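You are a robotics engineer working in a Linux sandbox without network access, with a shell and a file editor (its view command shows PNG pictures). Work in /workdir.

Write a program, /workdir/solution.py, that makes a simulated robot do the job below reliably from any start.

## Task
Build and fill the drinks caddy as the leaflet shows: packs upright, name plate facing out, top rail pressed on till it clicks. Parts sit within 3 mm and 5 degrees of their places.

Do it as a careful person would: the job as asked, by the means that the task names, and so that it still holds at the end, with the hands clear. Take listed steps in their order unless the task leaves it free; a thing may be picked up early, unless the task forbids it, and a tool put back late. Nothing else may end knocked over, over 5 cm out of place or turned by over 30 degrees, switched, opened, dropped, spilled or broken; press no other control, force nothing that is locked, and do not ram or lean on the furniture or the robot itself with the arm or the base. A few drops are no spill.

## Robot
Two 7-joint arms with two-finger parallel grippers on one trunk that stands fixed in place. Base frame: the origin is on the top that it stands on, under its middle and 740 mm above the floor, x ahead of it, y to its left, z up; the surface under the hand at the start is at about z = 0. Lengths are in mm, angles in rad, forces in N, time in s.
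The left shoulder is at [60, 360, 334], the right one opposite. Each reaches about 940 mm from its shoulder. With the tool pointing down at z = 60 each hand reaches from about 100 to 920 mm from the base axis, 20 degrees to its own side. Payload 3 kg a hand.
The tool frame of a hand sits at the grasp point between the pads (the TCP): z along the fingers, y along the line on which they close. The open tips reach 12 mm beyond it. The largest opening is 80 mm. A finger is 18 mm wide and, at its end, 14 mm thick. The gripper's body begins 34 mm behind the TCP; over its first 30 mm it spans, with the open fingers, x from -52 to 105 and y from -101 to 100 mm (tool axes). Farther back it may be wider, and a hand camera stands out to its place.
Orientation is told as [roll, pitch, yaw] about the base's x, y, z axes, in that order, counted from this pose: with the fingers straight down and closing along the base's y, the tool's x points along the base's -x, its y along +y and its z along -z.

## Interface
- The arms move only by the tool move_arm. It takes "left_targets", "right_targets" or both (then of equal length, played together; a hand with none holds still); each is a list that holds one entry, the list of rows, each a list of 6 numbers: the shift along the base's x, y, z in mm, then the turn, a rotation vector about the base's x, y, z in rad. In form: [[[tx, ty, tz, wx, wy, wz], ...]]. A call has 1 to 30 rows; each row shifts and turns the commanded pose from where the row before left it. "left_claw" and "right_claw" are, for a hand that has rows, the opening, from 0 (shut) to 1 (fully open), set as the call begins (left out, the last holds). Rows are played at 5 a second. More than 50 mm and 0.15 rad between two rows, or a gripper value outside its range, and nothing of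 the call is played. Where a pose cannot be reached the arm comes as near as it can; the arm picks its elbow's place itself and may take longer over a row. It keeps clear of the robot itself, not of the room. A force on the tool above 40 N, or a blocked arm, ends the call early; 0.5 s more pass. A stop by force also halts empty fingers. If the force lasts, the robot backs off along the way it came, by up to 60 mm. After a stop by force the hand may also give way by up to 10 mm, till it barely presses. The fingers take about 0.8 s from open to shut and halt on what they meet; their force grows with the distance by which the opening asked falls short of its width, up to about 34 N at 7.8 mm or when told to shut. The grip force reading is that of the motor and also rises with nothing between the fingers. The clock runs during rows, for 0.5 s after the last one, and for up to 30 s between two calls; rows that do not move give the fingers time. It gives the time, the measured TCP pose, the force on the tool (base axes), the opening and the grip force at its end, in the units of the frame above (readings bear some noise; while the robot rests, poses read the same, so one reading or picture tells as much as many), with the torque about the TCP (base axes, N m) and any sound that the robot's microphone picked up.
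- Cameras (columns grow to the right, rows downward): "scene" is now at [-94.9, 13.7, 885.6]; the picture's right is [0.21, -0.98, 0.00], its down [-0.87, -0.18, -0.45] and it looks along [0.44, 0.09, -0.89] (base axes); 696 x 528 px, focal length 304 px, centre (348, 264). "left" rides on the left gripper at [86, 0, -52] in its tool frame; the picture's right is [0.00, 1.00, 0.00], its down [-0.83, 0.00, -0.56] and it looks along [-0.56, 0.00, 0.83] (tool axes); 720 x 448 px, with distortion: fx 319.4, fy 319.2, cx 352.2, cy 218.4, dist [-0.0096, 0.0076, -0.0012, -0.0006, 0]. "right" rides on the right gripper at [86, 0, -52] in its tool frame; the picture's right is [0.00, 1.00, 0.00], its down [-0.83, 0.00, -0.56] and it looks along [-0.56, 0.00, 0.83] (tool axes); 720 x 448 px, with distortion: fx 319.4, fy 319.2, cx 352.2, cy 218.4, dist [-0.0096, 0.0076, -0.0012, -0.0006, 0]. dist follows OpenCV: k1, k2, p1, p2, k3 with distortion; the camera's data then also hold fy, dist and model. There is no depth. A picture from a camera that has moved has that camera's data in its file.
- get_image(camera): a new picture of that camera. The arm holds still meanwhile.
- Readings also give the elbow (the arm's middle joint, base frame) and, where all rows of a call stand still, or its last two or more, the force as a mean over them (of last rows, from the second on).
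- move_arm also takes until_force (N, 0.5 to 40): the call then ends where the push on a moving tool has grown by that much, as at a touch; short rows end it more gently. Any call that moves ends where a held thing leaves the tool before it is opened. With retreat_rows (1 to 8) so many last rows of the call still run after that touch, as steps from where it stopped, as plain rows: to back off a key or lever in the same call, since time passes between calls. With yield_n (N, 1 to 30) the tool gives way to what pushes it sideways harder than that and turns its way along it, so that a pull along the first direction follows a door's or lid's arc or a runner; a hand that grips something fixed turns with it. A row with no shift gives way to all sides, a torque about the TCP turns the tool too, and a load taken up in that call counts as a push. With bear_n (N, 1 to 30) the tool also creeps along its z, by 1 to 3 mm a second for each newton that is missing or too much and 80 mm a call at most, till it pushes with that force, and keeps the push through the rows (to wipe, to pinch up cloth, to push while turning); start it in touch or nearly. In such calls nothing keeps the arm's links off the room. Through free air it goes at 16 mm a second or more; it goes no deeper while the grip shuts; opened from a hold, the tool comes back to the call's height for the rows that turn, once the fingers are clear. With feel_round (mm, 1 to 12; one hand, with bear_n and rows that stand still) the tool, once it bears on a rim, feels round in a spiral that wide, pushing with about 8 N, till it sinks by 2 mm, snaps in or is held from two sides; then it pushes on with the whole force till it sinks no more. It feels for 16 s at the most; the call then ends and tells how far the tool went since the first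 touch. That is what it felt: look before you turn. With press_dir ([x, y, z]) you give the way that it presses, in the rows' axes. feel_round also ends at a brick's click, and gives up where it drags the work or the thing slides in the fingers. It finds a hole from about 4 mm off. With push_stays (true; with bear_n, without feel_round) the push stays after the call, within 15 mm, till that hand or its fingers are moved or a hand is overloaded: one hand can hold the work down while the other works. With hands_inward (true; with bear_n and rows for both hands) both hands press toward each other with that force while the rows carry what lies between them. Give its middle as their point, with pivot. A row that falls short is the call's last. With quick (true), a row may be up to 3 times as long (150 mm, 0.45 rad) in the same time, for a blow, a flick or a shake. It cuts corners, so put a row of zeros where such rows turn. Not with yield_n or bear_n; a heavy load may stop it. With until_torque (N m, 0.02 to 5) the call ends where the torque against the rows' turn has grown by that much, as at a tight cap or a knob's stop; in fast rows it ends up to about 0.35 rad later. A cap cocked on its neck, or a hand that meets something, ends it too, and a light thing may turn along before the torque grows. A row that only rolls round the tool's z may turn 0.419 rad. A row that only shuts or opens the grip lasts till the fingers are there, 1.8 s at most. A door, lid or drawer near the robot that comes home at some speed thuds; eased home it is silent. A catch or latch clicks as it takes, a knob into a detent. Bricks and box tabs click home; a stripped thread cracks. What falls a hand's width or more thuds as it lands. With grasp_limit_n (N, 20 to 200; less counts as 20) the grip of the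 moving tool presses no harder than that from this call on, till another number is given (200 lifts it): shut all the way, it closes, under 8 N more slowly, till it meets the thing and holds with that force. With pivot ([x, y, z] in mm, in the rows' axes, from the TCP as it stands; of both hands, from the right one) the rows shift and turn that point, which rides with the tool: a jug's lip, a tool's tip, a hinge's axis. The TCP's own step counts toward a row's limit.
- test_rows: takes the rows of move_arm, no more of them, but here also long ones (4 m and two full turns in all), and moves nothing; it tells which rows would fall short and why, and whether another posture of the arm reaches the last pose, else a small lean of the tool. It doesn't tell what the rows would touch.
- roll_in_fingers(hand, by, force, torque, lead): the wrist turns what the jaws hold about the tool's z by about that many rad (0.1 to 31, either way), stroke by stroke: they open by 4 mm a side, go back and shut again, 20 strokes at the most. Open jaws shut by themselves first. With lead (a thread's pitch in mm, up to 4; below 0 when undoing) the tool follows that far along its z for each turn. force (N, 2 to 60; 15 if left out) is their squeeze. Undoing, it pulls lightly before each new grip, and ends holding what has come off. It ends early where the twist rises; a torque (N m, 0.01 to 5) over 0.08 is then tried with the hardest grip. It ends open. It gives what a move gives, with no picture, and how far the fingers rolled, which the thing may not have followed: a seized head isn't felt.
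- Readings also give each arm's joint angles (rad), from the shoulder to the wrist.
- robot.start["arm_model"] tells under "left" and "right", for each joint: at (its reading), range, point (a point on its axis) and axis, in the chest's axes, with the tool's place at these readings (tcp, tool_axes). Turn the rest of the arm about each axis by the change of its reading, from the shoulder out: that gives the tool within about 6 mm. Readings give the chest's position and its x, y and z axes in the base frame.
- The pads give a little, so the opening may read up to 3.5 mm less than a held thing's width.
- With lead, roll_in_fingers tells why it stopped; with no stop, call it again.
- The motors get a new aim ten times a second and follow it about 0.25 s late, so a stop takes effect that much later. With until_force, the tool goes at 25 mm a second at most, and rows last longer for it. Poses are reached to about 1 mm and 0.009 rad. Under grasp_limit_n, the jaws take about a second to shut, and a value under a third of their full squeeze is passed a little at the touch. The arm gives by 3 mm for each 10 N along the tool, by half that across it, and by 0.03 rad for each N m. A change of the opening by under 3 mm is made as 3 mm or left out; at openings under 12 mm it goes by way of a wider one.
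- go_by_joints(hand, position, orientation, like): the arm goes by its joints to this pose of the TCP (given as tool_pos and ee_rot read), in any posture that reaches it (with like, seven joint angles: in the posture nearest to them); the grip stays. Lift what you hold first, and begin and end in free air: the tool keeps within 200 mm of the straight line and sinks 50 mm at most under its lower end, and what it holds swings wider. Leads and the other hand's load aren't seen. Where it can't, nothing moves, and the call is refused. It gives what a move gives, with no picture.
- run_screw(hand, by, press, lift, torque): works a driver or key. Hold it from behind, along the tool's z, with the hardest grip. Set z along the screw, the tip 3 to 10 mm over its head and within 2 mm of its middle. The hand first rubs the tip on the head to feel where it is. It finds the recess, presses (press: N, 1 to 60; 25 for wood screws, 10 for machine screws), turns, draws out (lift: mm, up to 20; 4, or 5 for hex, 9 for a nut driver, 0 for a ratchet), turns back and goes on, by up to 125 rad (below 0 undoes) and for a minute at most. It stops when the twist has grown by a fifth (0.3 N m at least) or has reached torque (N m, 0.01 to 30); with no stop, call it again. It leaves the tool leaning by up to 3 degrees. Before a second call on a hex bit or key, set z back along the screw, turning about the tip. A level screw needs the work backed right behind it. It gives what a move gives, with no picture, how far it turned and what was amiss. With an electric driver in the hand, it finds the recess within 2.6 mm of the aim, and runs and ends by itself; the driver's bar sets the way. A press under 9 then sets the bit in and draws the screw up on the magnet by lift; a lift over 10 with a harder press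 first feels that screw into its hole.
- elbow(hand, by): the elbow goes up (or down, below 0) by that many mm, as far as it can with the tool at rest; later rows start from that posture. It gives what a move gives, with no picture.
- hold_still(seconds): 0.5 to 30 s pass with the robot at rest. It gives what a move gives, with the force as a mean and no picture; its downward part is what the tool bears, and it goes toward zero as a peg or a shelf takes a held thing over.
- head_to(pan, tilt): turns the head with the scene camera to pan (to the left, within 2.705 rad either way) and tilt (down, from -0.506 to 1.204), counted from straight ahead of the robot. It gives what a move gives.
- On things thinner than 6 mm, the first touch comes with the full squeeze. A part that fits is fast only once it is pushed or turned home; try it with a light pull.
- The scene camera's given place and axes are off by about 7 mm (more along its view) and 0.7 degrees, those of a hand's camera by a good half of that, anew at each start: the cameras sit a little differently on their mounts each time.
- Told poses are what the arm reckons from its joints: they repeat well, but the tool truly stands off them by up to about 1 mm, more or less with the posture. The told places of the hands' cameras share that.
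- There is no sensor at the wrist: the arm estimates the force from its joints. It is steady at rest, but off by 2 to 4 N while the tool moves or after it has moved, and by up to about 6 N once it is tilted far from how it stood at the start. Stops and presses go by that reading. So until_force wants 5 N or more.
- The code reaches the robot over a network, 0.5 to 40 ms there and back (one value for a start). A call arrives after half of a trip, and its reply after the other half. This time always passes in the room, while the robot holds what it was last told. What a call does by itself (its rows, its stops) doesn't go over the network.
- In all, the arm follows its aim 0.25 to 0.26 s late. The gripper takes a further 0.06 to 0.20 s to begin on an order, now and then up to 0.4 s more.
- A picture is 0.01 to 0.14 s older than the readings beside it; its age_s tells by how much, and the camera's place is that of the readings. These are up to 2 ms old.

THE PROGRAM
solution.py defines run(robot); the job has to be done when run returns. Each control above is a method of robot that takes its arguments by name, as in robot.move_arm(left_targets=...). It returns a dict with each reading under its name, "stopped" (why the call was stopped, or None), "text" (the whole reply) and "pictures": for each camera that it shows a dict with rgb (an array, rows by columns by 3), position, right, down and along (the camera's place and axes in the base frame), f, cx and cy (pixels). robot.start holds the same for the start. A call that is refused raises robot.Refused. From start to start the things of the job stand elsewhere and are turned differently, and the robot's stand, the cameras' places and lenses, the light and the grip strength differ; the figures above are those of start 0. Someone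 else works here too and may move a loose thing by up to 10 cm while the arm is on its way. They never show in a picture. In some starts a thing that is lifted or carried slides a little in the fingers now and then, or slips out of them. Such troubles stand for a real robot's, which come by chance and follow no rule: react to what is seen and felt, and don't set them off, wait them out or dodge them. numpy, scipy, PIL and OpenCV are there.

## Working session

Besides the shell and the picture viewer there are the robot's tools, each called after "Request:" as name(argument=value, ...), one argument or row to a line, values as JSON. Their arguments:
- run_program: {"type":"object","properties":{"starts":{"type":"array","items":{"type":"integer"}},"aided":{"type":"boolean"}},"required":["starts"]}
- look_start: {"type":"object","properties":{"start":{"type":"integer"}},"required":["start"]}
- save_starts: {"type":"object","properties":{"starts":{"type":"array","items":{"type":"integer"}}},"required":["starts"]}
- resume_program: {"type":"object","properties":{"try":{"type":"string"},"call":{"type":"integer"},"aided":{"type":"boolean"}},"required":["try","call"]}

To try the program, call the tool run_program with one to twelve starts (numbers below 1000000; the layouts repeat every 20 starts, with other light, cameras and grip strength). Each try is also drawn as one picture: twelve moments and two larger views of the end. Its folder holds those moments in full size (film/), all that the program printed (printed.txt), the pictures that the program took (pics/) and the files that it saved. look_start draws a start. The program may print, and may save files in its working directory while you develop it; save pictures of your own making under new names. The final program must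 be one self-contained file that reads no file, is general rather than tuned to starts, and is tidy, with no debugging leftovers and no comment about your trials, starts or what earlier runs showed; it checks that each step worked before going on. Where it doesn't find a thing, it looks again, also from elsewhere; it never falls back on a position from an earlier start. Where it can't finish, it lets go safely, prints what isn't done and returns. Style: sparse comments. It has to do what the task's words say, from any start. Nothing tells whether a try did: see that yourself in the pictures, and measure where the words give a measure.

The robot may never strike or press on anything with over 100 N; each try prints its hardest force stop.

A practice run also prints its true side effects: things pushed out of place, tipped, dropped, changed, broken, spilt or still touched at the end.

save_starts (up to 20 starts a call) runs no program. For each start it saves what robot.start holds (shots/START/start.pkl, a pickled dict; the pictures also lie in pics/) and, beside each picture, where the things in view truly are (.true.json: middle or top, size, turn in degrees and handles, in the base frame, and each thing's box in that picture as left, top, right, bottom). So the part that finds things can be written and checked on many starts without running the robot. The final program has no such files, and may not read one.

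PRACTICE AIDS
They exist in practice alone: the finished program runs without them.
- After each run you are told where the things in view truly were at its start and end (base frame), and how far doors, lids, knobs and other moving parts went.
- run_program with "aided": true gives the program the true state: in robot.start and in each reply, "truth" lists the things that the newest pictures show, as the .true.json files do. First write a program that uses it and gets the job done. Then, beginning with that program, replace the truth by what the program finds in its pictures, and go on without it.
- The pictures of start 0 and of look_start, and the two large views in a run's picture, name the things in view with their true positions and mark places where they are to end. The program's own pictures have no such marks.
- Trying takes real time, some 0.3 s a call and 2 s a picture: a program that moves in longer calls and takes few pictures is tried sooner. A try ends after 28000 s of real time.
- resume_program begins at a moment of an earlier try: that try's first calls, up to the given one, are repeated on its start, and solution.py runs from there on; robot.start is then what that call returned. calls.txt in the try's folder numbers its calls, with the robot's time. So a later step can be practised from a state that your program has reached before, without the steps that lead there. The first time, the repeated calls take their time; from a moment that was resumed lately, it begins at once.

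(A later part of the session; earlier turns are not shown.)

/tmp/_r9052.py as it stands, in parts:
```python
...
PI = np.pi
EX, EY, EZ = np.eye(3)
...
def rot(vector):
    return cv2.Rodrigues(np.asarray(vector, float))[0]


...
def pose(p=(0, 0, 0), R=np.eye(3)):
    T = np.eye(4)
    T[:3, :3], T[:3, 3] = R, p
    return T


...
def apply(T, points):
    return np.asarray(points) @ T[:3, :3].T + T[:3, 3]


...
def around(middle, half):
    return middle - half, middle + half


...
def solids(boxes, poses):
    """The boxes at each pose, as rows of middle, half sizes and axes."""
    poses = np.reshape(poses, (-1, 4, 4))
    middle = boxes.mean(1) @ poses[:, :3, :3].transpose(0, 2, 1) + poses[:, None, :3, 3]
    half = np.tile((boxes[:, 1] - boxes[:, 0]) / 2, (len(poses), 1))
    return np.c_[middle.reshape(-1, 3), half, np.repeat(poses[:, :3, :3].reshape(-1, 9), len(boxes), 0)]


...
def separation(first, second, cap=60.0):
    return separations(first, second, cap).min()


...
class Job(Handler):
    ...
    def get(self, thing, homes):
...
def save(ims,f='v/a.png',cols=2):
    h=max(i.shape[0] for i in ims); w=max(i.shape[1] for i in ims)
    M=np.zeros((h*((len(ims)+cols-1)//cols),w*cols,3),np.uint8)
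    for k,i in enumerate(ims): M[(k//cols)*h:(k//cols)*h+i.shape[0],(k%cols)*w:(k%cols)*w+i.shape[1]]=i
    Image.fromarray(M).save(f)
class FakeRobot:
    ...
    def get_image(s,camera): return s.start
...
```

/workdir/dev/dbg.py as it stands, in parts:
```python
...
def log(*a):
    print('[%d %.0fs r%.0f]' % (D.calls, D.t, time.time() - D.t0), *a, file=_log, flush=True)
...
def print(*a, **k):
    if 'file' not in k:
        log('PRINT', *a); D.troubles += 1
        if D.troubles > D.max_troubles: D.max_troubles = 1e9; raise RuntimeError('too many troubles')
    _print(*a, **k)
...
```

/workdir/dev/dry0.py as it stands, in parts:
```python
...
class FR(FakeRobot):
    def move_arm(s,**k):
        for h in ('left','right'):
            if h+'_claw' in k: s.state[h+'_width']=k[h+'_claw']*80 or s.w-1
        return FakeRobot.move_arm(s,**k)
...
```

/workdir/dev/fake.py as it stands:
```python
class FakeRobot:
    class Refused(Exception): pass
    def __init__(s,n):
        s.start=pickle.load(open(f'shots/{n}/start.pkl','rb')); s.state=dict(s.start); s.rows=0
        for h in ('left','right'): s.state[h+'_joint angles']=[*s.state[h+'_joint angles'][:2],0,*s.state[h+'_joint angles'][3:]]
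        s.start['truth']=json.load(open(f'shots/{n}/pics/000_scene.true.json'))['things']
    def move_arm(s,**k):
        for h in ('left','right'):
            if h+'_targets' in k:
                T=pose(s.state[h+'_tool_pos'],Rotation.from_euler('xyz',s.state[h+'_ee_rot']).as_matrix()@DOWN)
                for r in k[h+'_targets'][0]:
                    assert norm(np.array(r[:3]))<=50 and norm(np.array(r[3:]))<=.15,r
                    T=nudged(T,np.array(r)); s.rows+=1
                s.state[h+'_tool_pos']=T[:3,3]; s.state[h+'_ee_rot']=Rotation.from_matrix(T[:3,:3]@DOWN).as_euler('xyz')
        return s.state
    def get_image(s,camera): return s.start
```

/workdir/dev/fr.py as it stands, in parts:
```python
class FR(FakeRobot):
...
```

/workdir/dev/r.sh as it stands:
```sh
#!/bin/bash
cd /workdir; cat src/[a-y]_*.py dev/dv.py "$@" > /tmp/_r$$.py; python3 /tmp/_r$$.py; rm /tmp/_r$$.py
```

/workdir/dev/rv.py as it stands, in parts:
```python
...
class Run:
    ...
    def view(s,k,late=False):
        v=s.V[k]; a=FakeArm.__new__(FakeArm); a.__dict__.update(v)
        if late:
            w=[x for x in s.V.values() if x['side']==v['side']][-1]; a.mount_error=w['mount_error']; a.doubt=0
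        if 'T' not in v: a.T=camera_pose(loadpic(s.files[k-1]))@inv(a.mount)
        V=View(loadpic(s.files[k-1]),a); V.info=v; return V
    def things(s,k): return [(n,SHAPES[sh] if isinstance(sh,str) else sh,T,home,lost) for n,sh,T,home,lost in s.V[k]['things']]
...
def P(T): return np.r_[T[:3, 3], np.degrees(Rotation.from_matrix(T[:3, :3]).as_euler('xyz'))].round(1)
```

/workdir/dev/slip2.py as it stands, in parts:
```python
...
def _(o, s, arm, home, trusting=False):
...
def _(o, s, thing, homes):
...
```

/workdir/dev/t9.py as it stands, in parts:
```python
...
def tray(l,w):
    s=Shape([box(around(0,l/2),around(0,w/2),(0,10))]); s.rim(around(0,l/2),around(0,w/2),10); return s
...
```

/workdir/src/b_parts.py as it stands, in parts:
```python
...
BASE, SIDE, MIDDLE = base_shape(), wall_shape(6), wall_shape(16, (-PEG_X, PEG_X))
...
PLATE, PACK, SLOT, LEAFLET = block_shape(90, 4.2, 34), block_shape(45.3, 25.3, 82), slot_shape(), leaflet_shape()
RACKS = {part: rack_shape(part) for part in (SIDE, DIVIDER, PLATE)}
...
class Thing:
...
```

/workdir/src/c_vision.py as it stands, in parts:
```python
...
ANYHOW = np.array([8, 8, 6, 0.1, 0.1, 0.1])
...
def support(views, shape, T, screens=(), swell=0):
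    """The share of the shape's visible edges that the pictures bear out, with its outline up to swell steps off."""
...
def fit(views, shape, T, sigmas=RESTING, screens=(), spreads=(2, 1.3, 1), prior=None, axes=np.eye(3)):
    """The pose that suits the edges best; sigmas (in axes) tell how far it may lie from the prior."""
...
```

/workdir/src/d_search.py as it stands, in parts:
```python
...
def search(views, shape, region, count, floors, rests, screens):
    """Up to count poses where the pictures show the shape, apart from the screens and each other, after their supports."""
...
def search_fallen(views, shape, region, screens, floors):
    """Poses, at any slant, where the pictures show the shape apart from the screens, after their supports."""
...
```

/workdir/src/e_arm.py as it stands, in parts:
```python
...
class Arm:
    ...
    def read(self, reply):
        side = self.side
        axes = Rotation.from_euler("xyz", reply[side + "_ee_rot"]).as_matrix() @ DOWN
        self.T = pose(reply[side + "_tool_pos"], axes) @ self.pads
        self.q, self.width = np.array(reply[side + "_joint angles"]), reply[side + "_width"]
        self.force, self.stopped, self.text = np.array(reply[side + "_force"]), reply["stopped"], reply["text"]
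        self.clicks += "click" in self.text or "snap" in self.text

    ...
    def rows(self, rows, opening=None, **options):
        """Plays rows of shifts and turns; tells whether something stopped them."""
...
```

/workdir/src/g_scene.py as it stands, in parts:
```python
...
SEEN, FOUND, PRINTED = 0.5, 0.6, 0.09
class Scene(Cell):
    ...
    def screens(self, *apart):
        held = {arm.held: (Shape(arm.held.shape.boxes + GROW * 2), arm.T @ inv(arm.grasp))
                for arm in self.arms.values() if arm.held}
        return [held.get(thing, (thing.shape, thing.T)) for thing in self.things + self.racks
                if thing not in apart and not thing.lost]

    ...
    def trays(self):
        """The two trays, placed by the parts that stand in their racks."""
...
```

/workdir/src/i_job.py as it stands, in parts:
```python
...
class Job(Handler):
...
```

```bash
cd /workdir && cat dev/rv.py dev/tseek.py dev/fr.py dev/om.py
```

```text
import io
SHAPES={k:v for k,v in list(globals().items()) if isinstance(v,Shape)}
class Unpk(pickle.Unpickler):
    def persistent_load(s,k): return None if k in('robot','view') else SHAPES[k]
    def find_class(s,m,n): return (lambda name: globals()[name]) if n=='eval' else super().find_class(m,n)
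class Run:
    def __init__(s,d):
        s.d=d; s.V=Unpk(open(d+'/views.pkl','rb')).load(); s.files=[f for f in sorted(glob.glob(d+'/pics/*_[lr]*.png'),key=lambda f:int(os.path.basename(f).split('_')[0])) if '/000_' not in f]
    def view(s,k,late=False):
        v=s.V[k]; a=FakeArm.__new__(FakeArm); a.__dict__.update(v)
        if late:
            w=[x for x in s.V.values() if x['side']==v['side']][-1]; a.mount_error=w['mount_error']; a.doubt=0
        if 'T' not in v: a.T=camera_pose(loadpic(s.files[k-1]))@inv(a.mount)
        V=View(loadpic(s.files[k-1]),a); V.info=v; return V
    def things(s,k): return [(n,SHAPES[sh] if isinstance(sh,str) else sh,T,home,lost) for n,sh,T,home,lost in s.V[k]['things']]
    def truth(s,k,name): return [t for t in s.V[k]['truth'] if name in t['name']]
def P(T): return np.r_[T[:3, 3], np.degrees(Rotation.from_matrix(T[:3, :3]).as_euler('xyz'))].round(1)
import re,time
dirs=sorted(glob.glob('runs/%s_start*'%os.environ.get('RUN','026')))
N=0
for d in dirs:
    R=Run(d); L=open(d+'/log.txt').read().split('\n')
    for i,l in enumerate(L):
        m=re.search(r'^\[(\d+) .*FIND AGAIN (.*) \[([^\]]*)\]',l)
        if not m or m[2]=='base': continue
        N+=1
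        if N%int(os.environ.get('OF',1))!=int(os.environ.get('K',0)): continue
        ks=[k for k in R.V if R.V[k]['call']>int(m[1])][:5]
        end=next((x for x in L[i:] if 'found again' in x),'')
        at=np.array([float(x) for x in m[3].split()])[:3]
        j=Job(FR(int(d.split('start')[1])%20)); j.robot.w=5
        th0=R.things(min(k for k in R.V if len(R.V[k]['things'])>=19))
        j.things=[Thing(a,sh,T) for a,sh,T,_,_ in th0]; j.outlines=j.trays(); j.racks=[Thing('rack',RACKS[t.shape],t.T) for t in j.things if t.shape in RACKS]
        for t,(_,_,T,home,lost) in zip(j.things,R.things(ks[0])): t.T,t.lost,t.home=T,lost,home
        j.base=[t for t in j.things if t.shape is BASE][0]; j.leaflet=[t for t in j.things if t.shape is LEAFLET][0]
        thing=min((t for t in j.things if t.name==m[2]),key=lambda t:norm(t.T[:3,3]-at)); shape=thing.shape
        V=[R.view(k) for k in ks]; at=thing.middle; reach=70+np.max(shape.hi-shape.lo)/2+50*(shape is PACK); region=[around(at[0],reach),around(at[1],reach)]
        for o in j.loose():
            if not o.lost and norm((o.middle-at)[:2])<100: o.lost=support(V,o.shape,o.T,j.screens(o),1)<0.35
        (norm(j.base.middle-at)<150) and j.spot(V,j.base); screens=j.screens()
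        found = search(V, shape, region, 3, FLOORS, PACK_RESTS if shape is PACK else PART_RESTS, screens)
        found+=search_fallen(V, shape, region, screens, [(tray.shape, tray.T) for tray in j.outlines])[:4]

        print(d[5:],thing.name,ks,'was:',end.split('found again')[-1][:50])
        for s,T in sorted(found,key=lambda x:-x[0])[:3]:
            if s>.4: print("     %.2f"%s,P(T).tolist(),flush=True)
class FR(FakeRobot):
    def move_arm(s,**k):
        for h in ('left','right'):
            if h+'_claw' in k: s.state[h+'_width']=k[h+'_claw']*80 or s.w-1
        return FakeRobot.move_arm(s,**k)
import sys,glob
from PIL import Image, ImageDraw
import argparse
a=argparse.ArgumentParser(); a.add_argument('dir'); a.add_argument('ids',nargs='*'); a.add_argument('-c',type=int,default=2); a.add_argument('-s',type=float,default=1); a.add_argument('-b',default=None)
a=a.parse_args(); ims=[]
for i in a.ids:
    for f in sorted(glob.glob(f'{a.dir}/o{int(i):03d}_*.jpg')):
        im=Image.open(f)
        if a.b: im=im.crop(eval(a.b))
        im=im.resize((int(im.width*a.s),int(im.height*a.s)),Image.LANCZOS); ImageDraw.Draw(im).text((3,3),f.split('/')[-1],fill=(255,255,0)); ims.append(im)
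w,h=ims[0].size; M=Image.new('RGB',(w*a.c,h*((len(ims)+a.c-1)//a.c)))
for i,im in enumerate(ims): M.paste(im,((i%a.c)*w,(i//a.c)*h))
M.save('v/m.png')
```

```bash
cd /workdir && for s in 132 125 139 129; do echo == $s; grep -nE "FIND AGAIN|DROPPED|found again|spot base pic" runs/027_start$s/log.txt | tail -22 | grep -v "log(" | cut -c1-150 | awk 'NR<=12'; done; python3 - <<'EOF'
from PIL import Image
import glob
ims=[]
for s in (132,125,139):
    f=sorted(glob.glob(f'runs/027_start{s}/film/*')); print(f[-3:], Image.open(f[-1]).size)
EOF
```

```text
== 132
456:[213 599s r1699] DROPPED middle wall 10 of 15 [321.1 263.  145.7  -0.4  -3.6  37.6] on base [-108.2  -45.3  145.6   -0.4   -3.6 -161.9]
458:[213 599s r1699] FIND AGAIN middle wall [321.1 263.  145.7  -0.4  -3.6  37.6]
477:[227 619s r1728] spot base pic 55 False sup 0.41 [ 234.2  184.1    0.     0.     0.  -160.5] moved [0. 0. 0. 0. 0. 0.] 
492:[239 667s r2020] spot base pic 60 True sup 0.49 [ 234.   183.5    0.1    0.     0.  -160.2] moved [-0.2  -0.67  0.1   0.    0.    0.3 ] 
494:[239 667s r2596] FIND AGAIN middle wall [321.1 263.  145.7  -0.4  -3.6  37.6]
513:[253 716s r2640] spot base pic 65 False sup 0.42 [ 234.   183.5    0.1    0.     0.  -160.2] moved [0. 0. 0. 0. 0. 0.] 
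528:[265 763s r3099] spot base pic 70 False sup 0.48 [ 234.   183.5    0.1    0.     0.  -160.2] moved [0. 0. 0. 0. 0. 0.] 
530:[265 763s r3755] FIND AGAIN middle wall [321.1 263.  145.7  -0.4  -3.6  37.6]
549:[279 790s r3795] spot base pic 75 False sup 0.42 [ 234.   183.5    0.1    0.     0.  -160.2] moved [0. 0. 0. 0. 0. 0.] 
564:[291 848s r4351] spot base pic 80 False sup 0.48 [ 234.   183.5    0.1    0.     0.  -160.2] moved [0. 0. 0. 0. 0. 0.] 
566:[291 848s r4794] FIND AGAIN middle wall [321.1 263.  145.7  -0.4  -3.6  37.6]
585:[305 904s r4865] spot base pic 85 False sup 0.42 [ 234.   183.5    0.1    0.     0.  -160.2] moved [0. 0. 0. 0. 0. 0.] 
== 125
529:[272 697s r1987] spot base pic 69 True sup 0.59 [ 233.2   89.7    0.2    0.     0.  -157.6] moved [-0.44 -0.07  0.85  0.    0.   -0.14] 
552:[280 712s r2014] DROPPED middle wall 13 of 15 [232.6  89.5 140.8   0.1   0.1  22.5] on base [   0.6    0.   140.6    0.1    0.1 -179.9]
554:[280 712s r2014] FIND AGAIN middle wall [232.6  89.5 140.8   0.1   0.1  22.5]
575:[295 739s r2048] spot base pic 71 False sup 0.41 [ 233.2   89.7    0.2    0.     0.  -157.6] moved [0. 0. 0. 0. 0. 0.] 
586:[305 785s r2528] spot base pic 76 False sup 0.46 [ 233.2   89.7    0.2    0.     0.  -157.6] moved [0. 0. 0. 0. 0. 0.] 
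588:[305 785s r3069] FIND AGAIN middle wall [232.6  89.5 140.8   0.1   0.1  22.5]
599:[315 830s r3108] spot base pic 81 False sup 0.41 [ 233.2   89.7    0.2    0.     0.  -157.6] moved [0. 0. 0. 0. 0. 0.] 
614:[327 856s r3727] spot base pic 86 False sup 0.46 [ 233.2   89.7    0.2    0.     0.  -157.6] moved [0. 0. 0. 0. 0. 0.] 
616:[327 856s r4315] FIND AGAIN middle wall [232.6  89.5 140.8   0.1   0.1  22.5]
627:[337 908s r4375] spot base pic 91 False sup 0.41 [ 233.2   89.7    0.2    0.     0.  -157.6] moved [0. 0. 0. 0. 0. 0.] 
638:[347 958s r4857] spot base pic 96 False sup 0.45 [ 233.2   89.7    0.2    0.     0.  -157.6] moved [0. 0. 0. 0. 0. 0.] 
640:[347 958s r5074] FIND AGAIN middle wall [232.6  89.5 140.8   0.1   0.1  22.5]
== 139
149:[81 199s r595] spot base pic 27 True sup 0.78 [304.1 181.8  -0.6   0.    0.   83.4] moved [ 0.08  0.39 -0.23  0.07  0.11 -0.04] 
153:[83 204s r604] spot base pic 28 True sup 0.73 [303.7 181.9  -0.6   0.    0.   83.5] moved [-0.42  0.05  0.03  0.    0.    0.09] 
173:[91 219s r625] spot base pic 29 True sup 0.77 [303.7 180.3  -0.6   0.    0.   83.2] moved [-0.06 -1.55 -0.    0.    0.   -0.34] 
220:[112 272s r726] spot base pic 33 True sup 0.85 [304.1 180.    0.2   0.    0.   83. ] moved [ 0.47 -0.35  0.79  0.    0.   -0.18] 
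224:[114 278s r738] spot base pic 34 True sup 0.69 [303.9 179.9   0.2   0.    0.   83.1] moved [-0.28 -0.03  0.04  0.    0.    0.07] 
244:[122 292s r760] spot base pic 35 True sup 0.82 [304.3 180.1   0.1   0.    0.   83. ] moved [ 0.42  0.2  -0.12  0.    0.   -0.09] 
267:[130 311s r791] DROPPED long side 15 of 32 [360.4 389.1 189.7   1.   -4.7  16.3] on base [214.3 -30.1 189.6   1.   -4.7 -66.7]
269:[130 311s r791] FIND AGAIN long side [360.4 389.1 189.7   1.   -4.7  16.3]
288:[144 330s r1178] found again [ 332.9  316.3   45.9  146.7    0.1 -177.6]  lost: []
308:[152 373s r1233] FIND AGAIN long side [ 332.9  316.7   45.6  146.7    0.1 -177.6]
338:[176 438s r1971] FIND AGAIN long side [ 332.9  316.7   45.6  146.7    0.1 -177.6]
376:[204 534s r2839] FIND AGAIN long side [ 332.9  316.7   45.6  146.7    0.1 -177.6]
== 129
134:[74 185s r528] spot base pic 27 True sup 0.79 [ 321.8  213.7    0.4    0.     0.  -178.3] moved [ 0.51  0.48  0.2  -0.04 -0.03 -0.07] 
138:[76 190s r536] spot base pic 28 True sup 0.86 [ 321.8  213.5   -0.3    0.     0.  -178.3] moved [ 0.02 -0.2  -0.67  0.    0.   -0.04] 
160:[85 206s r559] spot base pic 29 True sup 0.83 [ 321.2  213.5    0.4    0.     0.  -178.2] moved [-0.56 -0.04  0.67  0.    0.    0.17] 
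194:[98 245s r626] DROPPED long side 13 of 20 [334.1 347.4 172.2  -0.1  -0.4  37.7] on base [ -17.1 -133.4  171.9   -0.1   -0.4 -144.1]
196:[98 245s r626] FIND AGAIN long side [334.1 347.4 172.2  -0.1  -0.4  37.7]
215:[112 265s r652] spot base pic 32 True sup 0.84 [ 320.7  213.    -1.1    0.     0.  -178.2] moved [-0.49 -0.47 -1.46  0.    0.   -0.01] 
216:[112 265s r878] found again [ 317.3  363.3   58.5 -113.4  -16.2   47.5]  lost: []
241:[123 317s r990] spot base pic 38 True sup 0.77 [ 320.7  213.     0.1    0.     0.  -178.2] moved [-0.01 -0.03  1.19  0.    0.   -0.06] 
245:[125 323s r1000] spot base pic 39 True sup 0.73 [ 321.   213.4   -1.1    0.     0.  -178.2] moved [ 0.31  0.4  -1.21  0.    0.    0.01] 
263:[132 335s r1018] spot base pic 40 True sup 0.81 [ 321.1  213.3   -0.5    0.     0.  -178.3] moved [ 0.05 -0.06  0.65  0.    0.   -0.04] 
289:[142 357s r1081] FIND AGAIN long side [ 317.3  365.4   58.8 -113.4  -16.2   48.8]
322:[168 424s r1853] found again [227.1 493.7   1.6  90.1   0.1  95.4]  lost: []
['runs/027_start132/film/09_787s.png', 'runs/027_start132/film/10_1041s.png', 'runs/027_start132/film/11_1252s.png'] (640, 400)
['runs/027_start125/film/09_772s.png', 'runs/027_start125/film/10_1043s.png', 'runs/027_start125/film/11_1289s.png'] (640, 400)
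['runs/027_start139/film/09_386s.png', 'runs/027_start139/film/10_520s.png', 'runs/027_start139/film/11_637s.png'] (640, 400)
```

```bash
cd /workdir && cat > dev/pm.py <<'EOF'
import sys,glob,os,argparse
from PIL import Image, ImageDraw
a=argparse.ArgumentParser(); a.add_argument('items',nargs='*'); a.add_argument('-c',type=int,default=2); a.add_argument('-s',type=float,default=1)
a=a.parse_args(); ims=[]
for it in a.items:
    d,ks=it.split(':'); d=glob.glob('runs/'+d.replace('_','_start'))[0]
    files=[f for f in sorted(glob.glob(d+'/pics/*_[lr]*.png'),key=lambda f:int(os.path.basename(f).split('_')[0])) if '/000_' not in f]
    for k in ks.split(','):
        im=Image.open(files[int(k)-1]).convert('RGB').rotate(180); im=im.resize((int(im.width*a.s),int(im.height*a.s)),Image.LANCZOS)
        ImageDraw.Draw(im).text((3,3),it.split(':')[0]+' #'+k,fill=(255,255,0)); ims.append(im)
w,h=ims[0].size; M=Image.new('RGB',(w*a.c,h*((len(ims)+a.c-1)//a.c)))
for i,im in enumerate(ims): M.paste(im,((i%a.c)*w,(i//a.c)*h))
M.save('v/m.png')
EOF
python3 dev/pm.py 027_132:55,57 027_125:71,73 027_139:37,43
```

```text
(no output)
```

View /workdir/v/m.png

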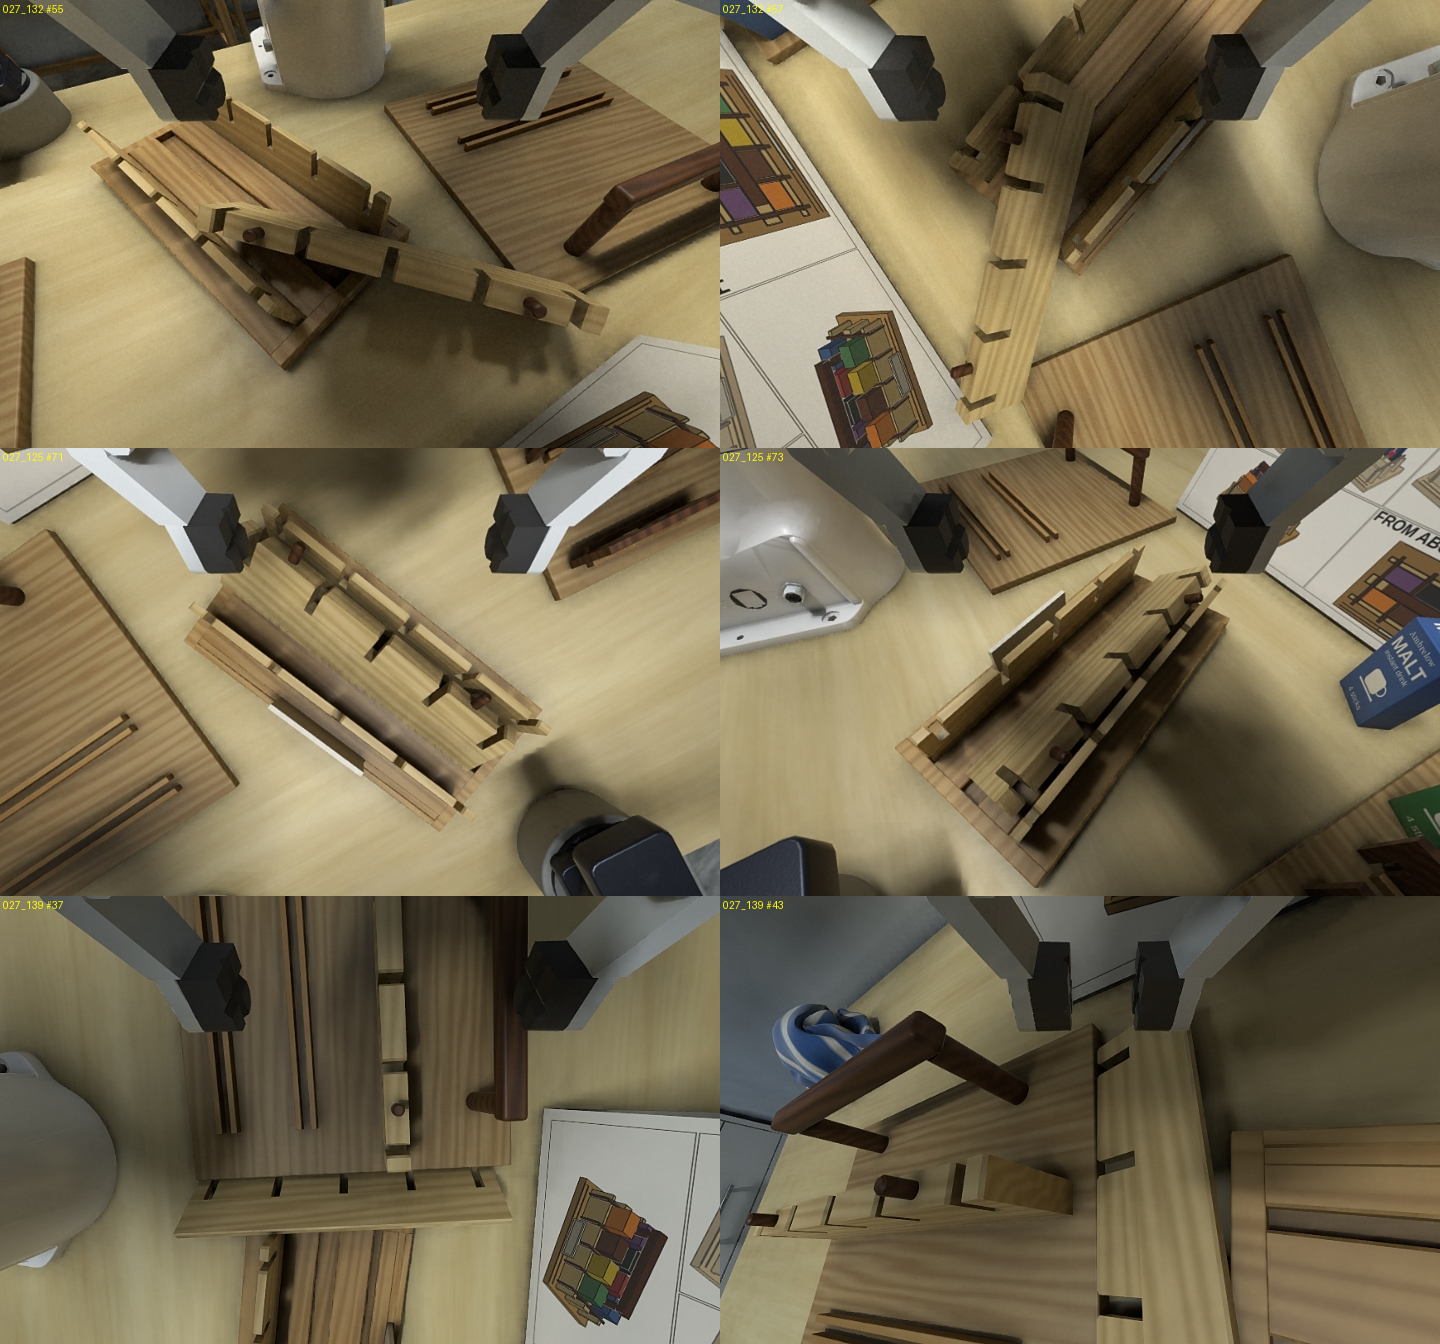

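```bash
cd /workdir && cat > dev/case.py <<'EOF'
import re,time
def job_at(R,d,k):
    j=Job(FR(int(d.split('start')[1])%20)); j.robot.w=5
    th0=R.things(min(k for k in R.V if len(R.V[k]['things'])>=19))
    j.things=[Thing(a,sh,T) for a,sh,T,_,_ in th0]; j.outlines=j.trays(); j.racks=[Thing('rack',RACKS[t.shape],t.T) for t in j.things if t.shape in RACKS]
    for t,(_,_,T,home,lost) in zip(j.things,R.things(k)): t.T,t.lost,t.home=T,lost,home
    j.base=[t for t in j.things if t.shape is BASE][0]; j.leaflet=[t for t in j.things if t.shape is LEAFLET][0]
    j.parked={'left','right'}
    return j
def cases(run):
    for d in sorted(glob.glob('runs/%s_start*'%run)):
        if not os.path.exists(d+'/views.pkl'): continue
        try: R=Run(d)
        except Exception: continue
        L=open(d+'/log.txt').read().split('\n')
        for i,l in enumerate(L):
            m=re.search(r'^\[(\d+) .*FIND AGAIN (.*) \[([^\]]*)\]',l)
            if not m or m[2]=='base': continue
            ks=[k for k in R.V if R.V[k]['call']>int(m[1])][:5]
            if len(ks)<5: continue
            end=next((x for x in L[i+1:] if 'found again' in x or 'FIND AGAIN' in x),'')
            yield d,R,m[2],np.array([float(x) for x in m[3].split()])[:3],ks,end.split('found again')[-1][:50] if 'found again' in end else 'NOT FOUND'
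def load(d,name,ks):
    d='runs/'+d.replace('_','_start'); R=Run(d); j=job_at(R,d,ks[0])
    thing=next(t for t in j.things if t.name==name and t.lost)
    return j,thing,[R.view(k) for k in ks]
EOF
cat > /tmp/t.py <<'EOF'
for d,name,ks,c,yaw in (('027_132','middle wall',range(55,60),(371,256,48),-135),('027_125','middle wall',range(71,76),(248,74,41),-158),('027_139','long side',range(44,49),(331,341,15),-177)):
    j,thing,V=load(d,name,list(ks)); shape=thing.shape; screens=j.screens(); mid=(shape.lo+shape.hi)/2
    best=[]
    for flip in (0,PI):
      for pitch in (-.15,0,.15) if d=='027_132' else (0,):
        for roll in np.arange(0,PI+.1,0.13):
            T=pose(c,rot(EZ*(np.radians(yaw)+flip))@rot(EY*pitch)@rot(EX*roll))@pose(-mid)
            T=fit(V,shape,T,ANYHOW,screens,(3,2,1.3,1,1)); best.append((support(V,shape,T,screens),T))
    s,T=max(best,key=lambda x:x[0]); print(d,'true: %.2f'%s,P(T),apply(T,mid).round(1),'swell %.2f'%support(V,shape,T,screens,1),'overl',[ (t.name,round(separation(solids(shape.boxes,T),solids(t.shape.boxes,t.T),1),1)) for t in j.things+j.outlines if t is not thing and separation(solids(shape.boxes,T),solids(t.shape.boxes,t.T),1)<0])
    at=thing.middle; reach=197; region=[around(at[0],reach),around(at[1],reach)]
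    t0=time.time()
    for s,T in search_fallen(V, shape, region, screens, [(tray.shape, tray.T) for tray in j.outlines])[:4]: print('    %.2f'%s,P(T))
    print(time.time()-t0,flush=True)
EOF
dev/r.sh dev/fake.py dev/fr.py dev/rv.py dev/case.py /tmp/t.py
```

```text
027_132 true: 0.72 [353.6 270.2  21.9  41.2   3.2  45.5] [370.6 255.5  47.4] swell 0.72 overl [('base', np.float64(-1.0)), ('long side', np.float64(-10.1)), ('long side', np.float64(-2.6)), ('tray', np.float64(-0.3))]
42.73373317718506
027_125 true: 0.82 [238.5  99.   19.4  51.4  -1.9  22. ] [247.8  74.1  40.6] swell 0.83 overl [('base', np.float64(-9.2)), ('long side', np.float64(-10.6))]
    0.41 [330.4 291.   36.4 116.8  -0.2   3.6]
    0.39 [329.6 289.5  38.1 117.2  -0.    3.7]
    0.39 [ 329.8  289.7   37.8 -116.9    0.2 -176.4]
    0.38 [ 331.1  291.3   36.7 -117.5    0.4 -176.6]
45.81339883804321
027_139 true: 0.79 [ 332.8  314.9   21.2  104.1   -2.4 -177.2] [331.3 341.   14.6] swell 0.82 overl [('base', np.float64(-0.4)), ('long side', np.float64(-0.2)), ('middle wall', np.float64(-1.4)), ('tray', np.float64(-10.2))]
17.70398473739624
```

```bash
cd /workdir && sed -n 288,308p runs/027_start139/log.txt | grep -v lag | cut -c1-260; echo; sed -n 216,289p runs/027_start129/log.txt | grep -v " lag" | cut -c1-230 | sed -n '1,12p;24,60p'
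```

```text
[144 330s r1178] found again [ 332.9  316.3   45.9  146.7    0.1 -177.6]  lost: []
[144 330s r1188] === INSTALL long side
[144 330s r1196] TAKE long side left [ 332.9  316.3   45.9  146.7    0.1 -177.6] grasp [-84.    0.    8.    0.   11.5   0. ] w 6.0 cost 8.6 goal None
[145 366s r1221]     move_arm l 27 {'left_claw': 0.23} p [416.8, 323.9, 79.9] F [2.5, 2.3, 0.3] w 18.2 gf 0.0  
[146 366s r1223] spot long side pic 42 True sup 0.75 [ 332.9  316.7   45.6  146.7    0.1 -177.6] moved [-0.    0.41 -0.31 -0.02  0.01  0.01] 
[146 366s r1224] close on long side left [ 332.9  316.7   45.6  146.7    0.1 -177.6] grasp [-84.    0.    8.    0.   11.5   0. ] 
[147 368s r1227]     move_arm l 4 {'until_force': 10} p [417.6, 324.0, 51.9] F [0.3, 0.5, 2.3] w 18.2 gf 0.1  
[148 370s r1229]     move_arm l 3 {'until_force': 10} p [416.6, 324.4, 39.5] F [1.7, -0.4, 0.4] w 18.2 gf 0.8  
[149 371s r1230]     move_arm l 1 {'left_claw': 0.0} p [416.3, 325.6, 39.4] F [1.3, 0.5, -0.6] w 0.0 gf 24.6  
[150 372s r1231]     move_arm l 1 {'left_claw': 0.23} p [416.5, 325.1, 39.4] F [1.2, 0.7, -0.4] w 17.9 gf 0.1  
[151 373s r1232]     move_arm l 4 {} p [416.3, 325.4, 79.7] F [2.3, 0.4, 0.6] w 17.9 gf 0.0  
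[151 373s r1232] closed False [ -0.3   0.   49.2 180.  -11.1 180. ]
[152 373s r1233] spot long side pic 43 False sup 0.07 [ 332.9  316.7   45.6  146.7    0.1 -177.6] moved [0. 0. 0. 0. 0. 0.] 
[152 373s r1233] taken False
[152 373s r1233] FIND AGAIN long side [ 332.9  316.7   45.6  146.7    0.1 -177.6]

[112 265s r878] found again [ 317.3  363.3   58.5 -113.4  -16.2   47.5]  lost: []
[112 265s r933] === INSTALL long side
[112 265s r937] TAKE long side left [223.6 477.9   9.4   0.1   0.1  95.4] grasp [ 84.    0.   46.  180.  -21.8 180. ] w 6.0 cost 4.0 goal [319.4 254.    8.9   0.    0.    1.8]
[113 301s r962]     move_arm l 30 {'left_claw': 0.23} p [271.6, 538.4, 119.3] F [1.8, -1.0, -1.3] w 18.1 gf 0.1  
[114 304s r965]     move_arm l 10 {'left_claw': 0.23} p [216.5, 562.2, 96.0] F [0.7, -2.3, -0.7] w 18.1 gf 0.1  
[115 304s r966] spot long side pic 37 True sup 0.82 [222.9 478.1   9.5  -0.1   0.   95.3] moved [-0.7   0.17  0.06  0.08 -0.18 -0.14] 
[115 304s r967] close on long side left [222.9 478.1   9.5  -0.1   0.   95.3] grasp [ 84.    0.   46.  180.  -21.8 180. ] 
[116 306s r968]     move_arm l 4 {'until_force': 10} p [215.8, 562.2, 69.0] F [1.2, -0.7, -0.5] w 18.1 gf 0.1  
[117 307s r969]     move_arm l 4 {'until_force': 10} p [215.5, 562.8, 55.4] F [0.3, -0.2, -1.8] w 18.1 gf 0.1  
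[118 308s r971]     move_arm l 1 {'left_claw': 0.0} p [215.6, 562.8, 55.4] F [0.4, 0.0, -1.5] w 5.5 gf 39.9  
[118 308s r971] closed True [ 84.3   0.   45.1 180.  -21.8 180. ]
[119 310s r973]     move_arm l 5 {} p [214.6, 562.3, 96.0] F [0.9, -1.3, -2.6] w 5.5 gf 40.0  
[126 325s r1002] align to [ 0.15 -0.11  0.41 -0.13  0.14 -0.12]
[127 327s r1006]     move_arm l 10 {'until_force': 7} p [404.0, 256.0, 56.8] F [1.8, -1.7, 1.0] w 5.5 gf 39.6 STOP in row 9 (left hand): touch 
[127 327s r1006] crept to [   2.6  -40.7   15.3    0.     2.3 -179.9]
[128 330s r1010]     move_arm l 11 {'until_force': 14} p [405.7, 256.0, 55.6] F [-2.9, -1.6, 2.7] w 5.5 gf 39.9 STOP in row 10 (left hand): touch 
[128 330s r1010] crept to [ -0.6 -41.1  11.1   0.    0.4 179.8]
[128 330s r1010] let go long side on base [ -0.6 -41.1  11.1   0.    0.4 179.8]
[129 332s r1012]     move_arm l 1 {'left_claw': 0.15} p [405.7, 255.9, 55.6] F [1.2, -1.0, 0.3] w 11.6 gf 0.1  
[130 333s r1014]     move_arm l 5 {} p [408.1, 256.0, 94.8] F [1.7, -0.5, -0.3] w 11.6 gf 0.0  
[131 335s r1016]     move_arm l 8 {'left_claw': 1.0} p [328.2, 250.3, 179.8] F [0.9, -0.5, 0.2] w 80.0 gf 0.0  
[132 335s r1018] spot base pic 40 True sup 0.81 [ 321.1  213.3   -0.5    0.     0.  -178.3] moved [ 0.05 -0.06  0.65  0.    0.   -0.04] 
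[132 335s r1019] sits long side True pic 40 lost False [0. 0. 0. 0. 0. 0.]
[132 335s r1019] CHECKED long side True 
[132 335s r1037] === INSTALL long side
[132 335s r1061] TAKE long side left [ 317.3  363.3   58.5 -113.4  -16.2   47.5] grasp [  84.   -10.2   27.    90.     0.  -158.2] w 54.0 cost 9.5 goal None
[133 347s r1069]     move_arm l 16 {'left_claw': 0.82} p [352.5, 442.6, 121.5] F [1.3, -1.0, -1.0] w 65.9 gf 0.0  
[134 349s r1070]     go_by_joints l 0 {'hand': 'left'} p [351.9, 442.7, 121.7] F [1.1, 0.3, -0.3] w 65.9 gf 0.1  
[135 350s r1071]     move_arm l 1 {} p [351.9, 442.8, 121.7] F [1.1, 0.4, -0.2] w 65.9 gf 0.1  
[136 350s r1072] spot long side pic 41 True sup 0.58 [ 317.3  365.4   58.8 -113.4  -16.2   48.8] moved [ 0.02  2.08  0.26  0.04 -0.01  1.36] 
[136 350s r1073] close on long side left [ 317.3  365.4   58.8 -113.4  -16.2   48.8] grasp [  84.   -10.2   27.    90.     0.  -158.2] 
[137 352s r1074]     move_arm l 4 {'until_force': 10} p [349.3, 445.3, 93.9] F [2.3, 0.3, -0.3] w 65.9 gf 0.1  
[138 353s r1075]     move_arm l 3 {'until_force': 10} p [349.6, 445.3, 82.8] F [0.8, 0.9, 0.2] w 65.9 gf 0.2  
[139 354s r1077]     move_arm l 1 {'left_claw': 0.0} p [349.3, 445.3, 82.4] F [1.5, 0.6, 0.0] w 0.0 gf 31.4  
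[140 356s r1078]     move_arm l 1 {'left_claw': 0.82} p [349.3, 445.3, 82.4] F [1.2, 0.8, 0.0] w 65.9 gf 0.1  
[141 357s r1079]     move_arm l 4 {} p [349.5, 445.9, 122.6] F [-0.4, 0.1, -1.4] w 65.9 gf 0.1  
[141 357s r1079] closed False [  84.4   -0.1   45.3 -180.   -21.7  179.9]
[142 357s r1081] spot long side pic 42 False sup 0.13 [ 317.3  365.4   58.8 -113.4  -16.2   48.8] moved [0. 0. 0. 0. 0. 0.] 
[142 357s r1081] taken False
[142 357s r1081] FIND AGAIN long side [ 317.3  365.4   58.8 -113.4  -16.2   48.8]
```

```bash
cd /workdir && for s in 136 138 126 135; do echo == $s; awk '/DRAG /{p=1} p{print} /dragged/{p=0}' runs/027_start$s/log.txt | grep -E "DRAG|dragged|until_force|TAKE|PRINT" | grep -v "log(" | cut -c1-330 | head -24; done
```

```text
== 136
[307 777s r2753] DRAG divider [344.5  73.9   2.7  88.7  -0.1  13.5]
[307 777s r2834] TAKE malt right [ 422.4   52.    22.8 -134.8   89.8  -30.1] grasp [-11.6   0.   25.  180.   78.5 180. ] w 25.3 cost 6.1 goal None
[312 810s r2858]     move_arm r 4 {'until_force': 10} p [415.9, 77.3, 46.1] F [1.1, -0.3, 1.0] w 37.6 gf 0.0  
[313 811s r2859]     move_arm r 3 {'until_force': 10} p [416.7, 77.8, 35.0] F [1.0, 0.3, 0.8] w 37.6 gf 0.1  
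[326 850s r2967]     move_arm l 4 {'until_force': 10} p [528.2, -186.2, 251.8] F [0.0, -1.0, 0.9] w 37.4 gf 0.1  
[327 852s r2969]     move_arm l 4 {'until_force': 10} p [535.1, -189.1, 242.3] F [-0.6, -0.3, 1.9] w 37.4 gf 0.2  
[336 870s r2997]     move_arm l 10 {'until_force': 7} p [474.5, -351.3, 73.3] F [1.9, -1.8, 2.6] w 25.4 gf 29.8 STOP in row 10 (left hand): touch 
[339 873s r3000] dragged [0. 0. 0. 0. 0. 0.]
[339 873s r3030] DRAG divider [344.5  73.9   2.7  88.7  -0.1  13.5]
[348 916s r3121]     move_arm r 11 {'until_force': 7} p [349.1, 51.9, 19.6] F [0.5, 1.1, 1.3] w 0.0 gf 23.1 STOP in row 10 (right hand): touch 
[349 918s r3124]     move_arm r 12 {'bear_n': 8, 'press_dir': [0, 0, -1], 'until_force': 22} p [387.4, 60.4, 19.5] F [1.1, 0.4, -0.1] w 0.0 gf 23.4 STOP in row 10 (right hand): touch 
[350 919s r3125] dragged [58.34 14.03  0.26  1.26  0.43  0.  ]
[364 939s r3345] DRAG divider [ 373.4   81.5    2.4  -88.    -0.  -166.6]
[364 939s r3401] TAKE mint right [375.  -17.5   9.9  -0.2  -0.   92. ] grasp [  0.   0.  72. 180.   0. 180.] w 25.3 cost 0.1 goal [ 615. -450.    0.    0.    0.    0.]
[367 975s r3425]     move_arm r 4 {'until_force': 10} p [374.6, -16.7, 94.3] F [-0.1, 0.4, 1.2] w 37.8 gf 0.1  
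[368 976s r3426]     move_arm r 3 {'until_force': 10} p [374.6, -16.8, 81.6] F [-0.8, 1.7, 0.3] w 37.8 gf 0.1  
[373 990s r3465]     move_arm r 10 {'until_force': 7} p [614.8, -450.1, 71.9] F [0.0, -1.0, 1.0] w 25.2 gf 29.3 STOP in row 10 (right hand): touch 
[376 992s r3468] dragged [0. 0. 0. 0. 0. 0.]
[376 992s r3496] DRAG divider [ 373.4   81.5    2.4  -88.    -0.  -166.6]
[381 1012s r3725]     move_arm l 11 {'until_force': 7} p [379.8, 58.9, 19.5] F [-0.8, 0.3, 1.5] w 0.0 gf 22.2 STOP in row 10 (left hand): touch 
[382 1013s r3728]     move_arm l 13 {'bear_n': 8, 'press_dir': [0, 0, -1], 'until_force': 22} p [390.3, 65.2, 19.6] F [0.0, 0.8, 0.1] w 0.0 gf 0.1 STOP in row 5 (left hand): the force on the tool passed its limit at 40 N (the readings are from after the stop) stops so far: 1, the hardest at 40 N
[383 1015s r3730] dragged [54.22 31.39  0.64  1.97  0.43 -0.  ]
[398 1058s r4041] DRAG divider [379.5  83.7   3.1  89.9  -0.1  13.2]
[404 1118s r4214]     move_arm l 11 {'until_force': 7} p [384.8, 60.9, 19.8] F [-0.9, -0.1, -0.9] w 0.0 gf 0.0 STOP in row 10 (left hand): touch stops so far: 1, the hardest at 40 N
== 138
[351 942s r3711] DRAG divider [ 198.6 -105.1   14.3 -106.2    0.2   75.8]
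[353 950s r3788]     move_arm r 11 {'until_force': 7} p [177.3, -99.5, 26.0] F [-2.0, 0.0, 3.9] w 0.0 gf 29.4 STOP in row 9 (right hand): touch stops so far: 1, the hardest at 40 N
[354 953s r3792]     move_arm r 13 {'bear_n': 8, 'press_dir': [0, 0, -1], 'until_force': 22} p [174.9, -55.4, 19.6] F [0.9, -0.6, 2.5] w 0.0 gf 0.1 STOP in row 11 (right hand): the force on the tool passed its limit at 40 N (the readings are from after the stop) stops so far: 2, the hardest at 40 N
[355 955s r3794] dragged [ -1.86  62.35 -11.31   4.17  15.68   0.  ]
[431 1278s r4833] DRAG divider [197.4 -98.    3.8 -91.9   0.   77.8]
[433 1314s r4927]     move_arm r 11 {'until_force': 7} p [175.6, -92.4, 20.6] F [0.1, -1.6, 2.2] w 0.0 gf 28.2 STOP in row 10 (right hand): touch stops so far: 2, the hardest at 40 N
[434 1316s r4931]     move_arm r 12 {'bear_n': 8, 'press_dir': [0, 0, -1], 'until_force': 22} p [178.1, -76.7, 20.7] F [0.0, 1.3, 2.7] w 0.0 gf 28.5 STOP in row 5 (right hand): touch stops so far: 2, the hardest at 40 N
[435 1318s r4933] dragged [12.67 58.65 -0.84  0.42  1.84  0.  ]
[445 1337s r5034] DRAG divider [198.3 -94.1   3.7 -91.7   0.2  77.8]
[447 1377s r5091]     move_arm r 11 {'until_force': 7} p [177.0, -89.2, 20.7] F [-1.1, -1.4, 1.5] w 0.0 gf 27.7 STOP in row 10 (right hand): touch stops so far: 2, the hardest at 40 N
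[448 1378s r5093]     move_arm r 12 {'bear_n': 8, 'press_dir': [0, 0, -1], 'until_force': 22} p [178.4, -83.3, 20.6] F [-1.2, 0.2, 0.9] w 0.0 gf 0.2 STOP in row 3 (right hand): the force on the tool passed its limit at 40 N (the readings are from after the stop) stops so far: 3, the hardest at 40 N
[449 1380s r5095] dragged [12.67 58.64 -0.73  0.52  1.6  -0.  ]
== 126
[457 1362s r4328] DRAG divider [263.4 148.3  -0.7   0.    0.  155.5]
[464 1416s r4403]     move_arm l 11 {'until_force': 7} p [264.5, 148.8, 56.7] F [1.7, -0.4, -0.8] w 0.0 gf 18.9 STOP in row 11 (left hand): touch 
[465 1419s r4407]     move_arm l 8 {'bear_n': 8, 'press_dir': [0, 0, -1], 'until_force': 22} p [279.7, 181.2, 41.7] F [2.2, -1.4, -0.8] w 0.0 gf 19.0  
[466 1421s r4410] dragged [14.95 32.76  0.74  0.03 -0.01  0.  ]
[675 2064s r5882] DRAG orange [444.9 -31.2  13.   90.1   0.1 170. ]
[683 2118s r5984]     move_arm l 11 {'until_force': 7} p [452.8, 8.2, 40.4] F [2.3, -2.8, 2.1] w 0.0 gf 28.0 STOP in row 10 (left hand): touch 
[684 2122s r5993]     move_arm l 17 {'bear_n': 8, 'press_dir': [0, 0, -1], 'until_force': 22} p [390.7, -40.8, 40.2] F [5.4, -0.8, 8.5] w 0.0 gf 27.9  
[685 2123s r5996] dragged [-63.6 -49.7   0.    0.    0.    0. ]
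== 135
[95 249s r712] DRAG name plate [211.5 186.1   2.   90.    0.  -84.7]
[102 293s r803]     move_arm l 11 {'until_force': 7} p [194.5, 184.7, 18.6] F [1.0, 0.2, 2.0] w 0.0 gf 24.5 STOP in row 10 (left hand): touch 
[103 296s r807]     move_arm l 13 {'bear_n': 8, 'press_dir': [0, 0, -1], 'until_force': 22} p [184.9, 133.3, 18.6] F [-0.5, 0.6, 1.4] w 0.0 gf 0.1 STOP in row 13 (left hand): the force on the tool passed its limit at 40 N (the readings are from after the stop) stops so far: 1, the hardest at 40 N
[104 297s r808] dragged [-12.42 -61.4    0.08  -0.03  -0.01   0.  ]
```

```bash
cd /workdir && cp solution.py dev/bak/solution_027.py && cp -r src dev/bak/src_0900 && grep -nE "^\[(346|347|348|349|350) " runs/027_start136/log.txt | cut -c1-220 && sed -n 346,350p runs/027_start136/calls.txt && cat > solution.py <<'EOF'
import numpy as np
def run(robot):
    def mv(rows, **k):
        r = robot.move_arm(right_targets=[[list(map(float, x)) + [0, 0, 0] for x in rows]], **k)
        print(len(rows), rows[0], k, r['right_tool_pos'], r['right_force'], (r['stopped'] or '')[:70]); return r
    def tr():
        t = robot.get_image(camera='right').get('truth'); t = t if isinstance(t, list) else t['things']
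        print('   ', [(x['centre'], x.get('yaw')) for x in t if 'divider' in x['name'] and x['centre'][2] < 8])
    print(robot.start['right_ee_rot'], robot.start['right_tool_pos'], robot.start['right_force']); tr()
    d = np.array([.97, .24, 0]); Z = np.array([0, 0, 1.]); n = np.array([.24, -.97, 0])
    def touch():
        mv([5 * Z, 0 * Z]); mv([-2 * Z] * 6, until_force=7)
    mv([-1.5 * Z, 0 * Z, 0 * Z])
    for i in range(5): mv([2.5 * d, 2.5 * d])
    tr(); touch(); mv([-1.5 * Z] + [-2.5 * d] * 10, until_force=25); tr()
    touch(); mv([-2.5 * Z] + [2.5 * d] * 16, until_force=25); tr()
    touch(); mv([-2.5 * d] * 16, bear_n=4, press_dir=[0, 0, -1]); tr()
    touch(); mv([2.5 * d] * 16, bear_n=4, press_dir=[0, 0, -1]); tr()
    touch(); mv([-5 * d] * 8, bear_n=4, press_dir=[0, 0, -1]); tr()
    touch(); mv([5 * d] * 8, bear_n=4, press_dir=[0, 0, -1]); tr()
    touch(); mv([-2.5 * d] * 16, bear_n=8, press_dir=[0, 0, -1]); tr()
    touch(); mv([-1.5 * Z] + [-2.5 * n] * 10, until_force=25); tr()
    touch(); mv([-1.5 * Z] + [2.5 * n] * 10, until_force=25); tr()
EOF
```

```text
750:[346 912s r3117]     go_by_joints r 0 {'hand': 'right'} p [349.8, 51.0, 59.6] F [0.9, 0.1, -1.6] w 0.0 gf 22.9  
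751:[347 912s r3118]     move_arm r 1 {} p [349.8, 51.1, 59.0] F [0.7, 0.2, -1.0] w 0.0 gf 23.2  
752:[347 912s r3118]       lag [ 0.   -0.05 -0.26  0.04  0.05 -0.1 ] q [ 0.67  0.46  0.27  2.22 -0.22  0.69 -3.04]
753:[347 912s r3118] STRAIGHTEN right [ 0.3   0.56  0.64  2.2  -0.52  0.75 -2.84] -> [ 0.67  0.46  0.27  2.22 -0.22  0.69 -3.04] lag [ 0.   -0.05 -0.26  0.04  0.05 -0.1 ]
754:[348 916s r3121]     move_arm r 11 {'until_force': 7} p [349.1, 51.9, 19.6] F [0.5, 1.1, 1.3] w 0.0 gf 23.1 STOP in row 10 (right hand): touch 
755:[348 916s r3121]       lag [0. 0. 0. 0. 0. 0.] q [ 0.69  0.56  0.25  2.2  -0.27  0.62 -3.01]
756:[349 918s r3124]     move_arm r 12 {'bear_n': 8, 'press_dir': [0, 0, -1], 'until_force': 22} p [387.4, 60.4, 19.5] F [1.1, 0.4, -0.1] w 0.0 gf 23.4 STOP in row 10 (right hand): touch 
757:[349 918s r3124]       lag [0. 0. 0. 0. 0. 0.] q [ 0.65  0.62  0.25  2.09 -0.28  0.67 -3.06]
758:[350 919s r3125]     move_arm r 4 {} p [387.6, 60.5, 59.4] F [1.4, 1.3, -1.9] w 0.0 gf 23.5  
759:[350 919s r3125]       lag [ 0.2   0.1  -0.1   0.1  -0.06  0.  ] q [ 0.63  0.52  0.28  2.11 -0.25  0.74 -3.08]
760:[350 919s r3125] dragged [58.34 14.03  0.26  1.26  0.43  0.  ]
761:[350 919s r3125] PRINT Trying again: the divider lay where no grip suited it
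762:[350 919s r3125] FIND AGAIN divider [402.8  87.9   3.   90.    0.   13.5]
346 911.8 s go_by_joints
347 912.5 s move_arm
348 915.6 s move_arm
349 918.0 s move_arm
350 919.3 s move_arm
```

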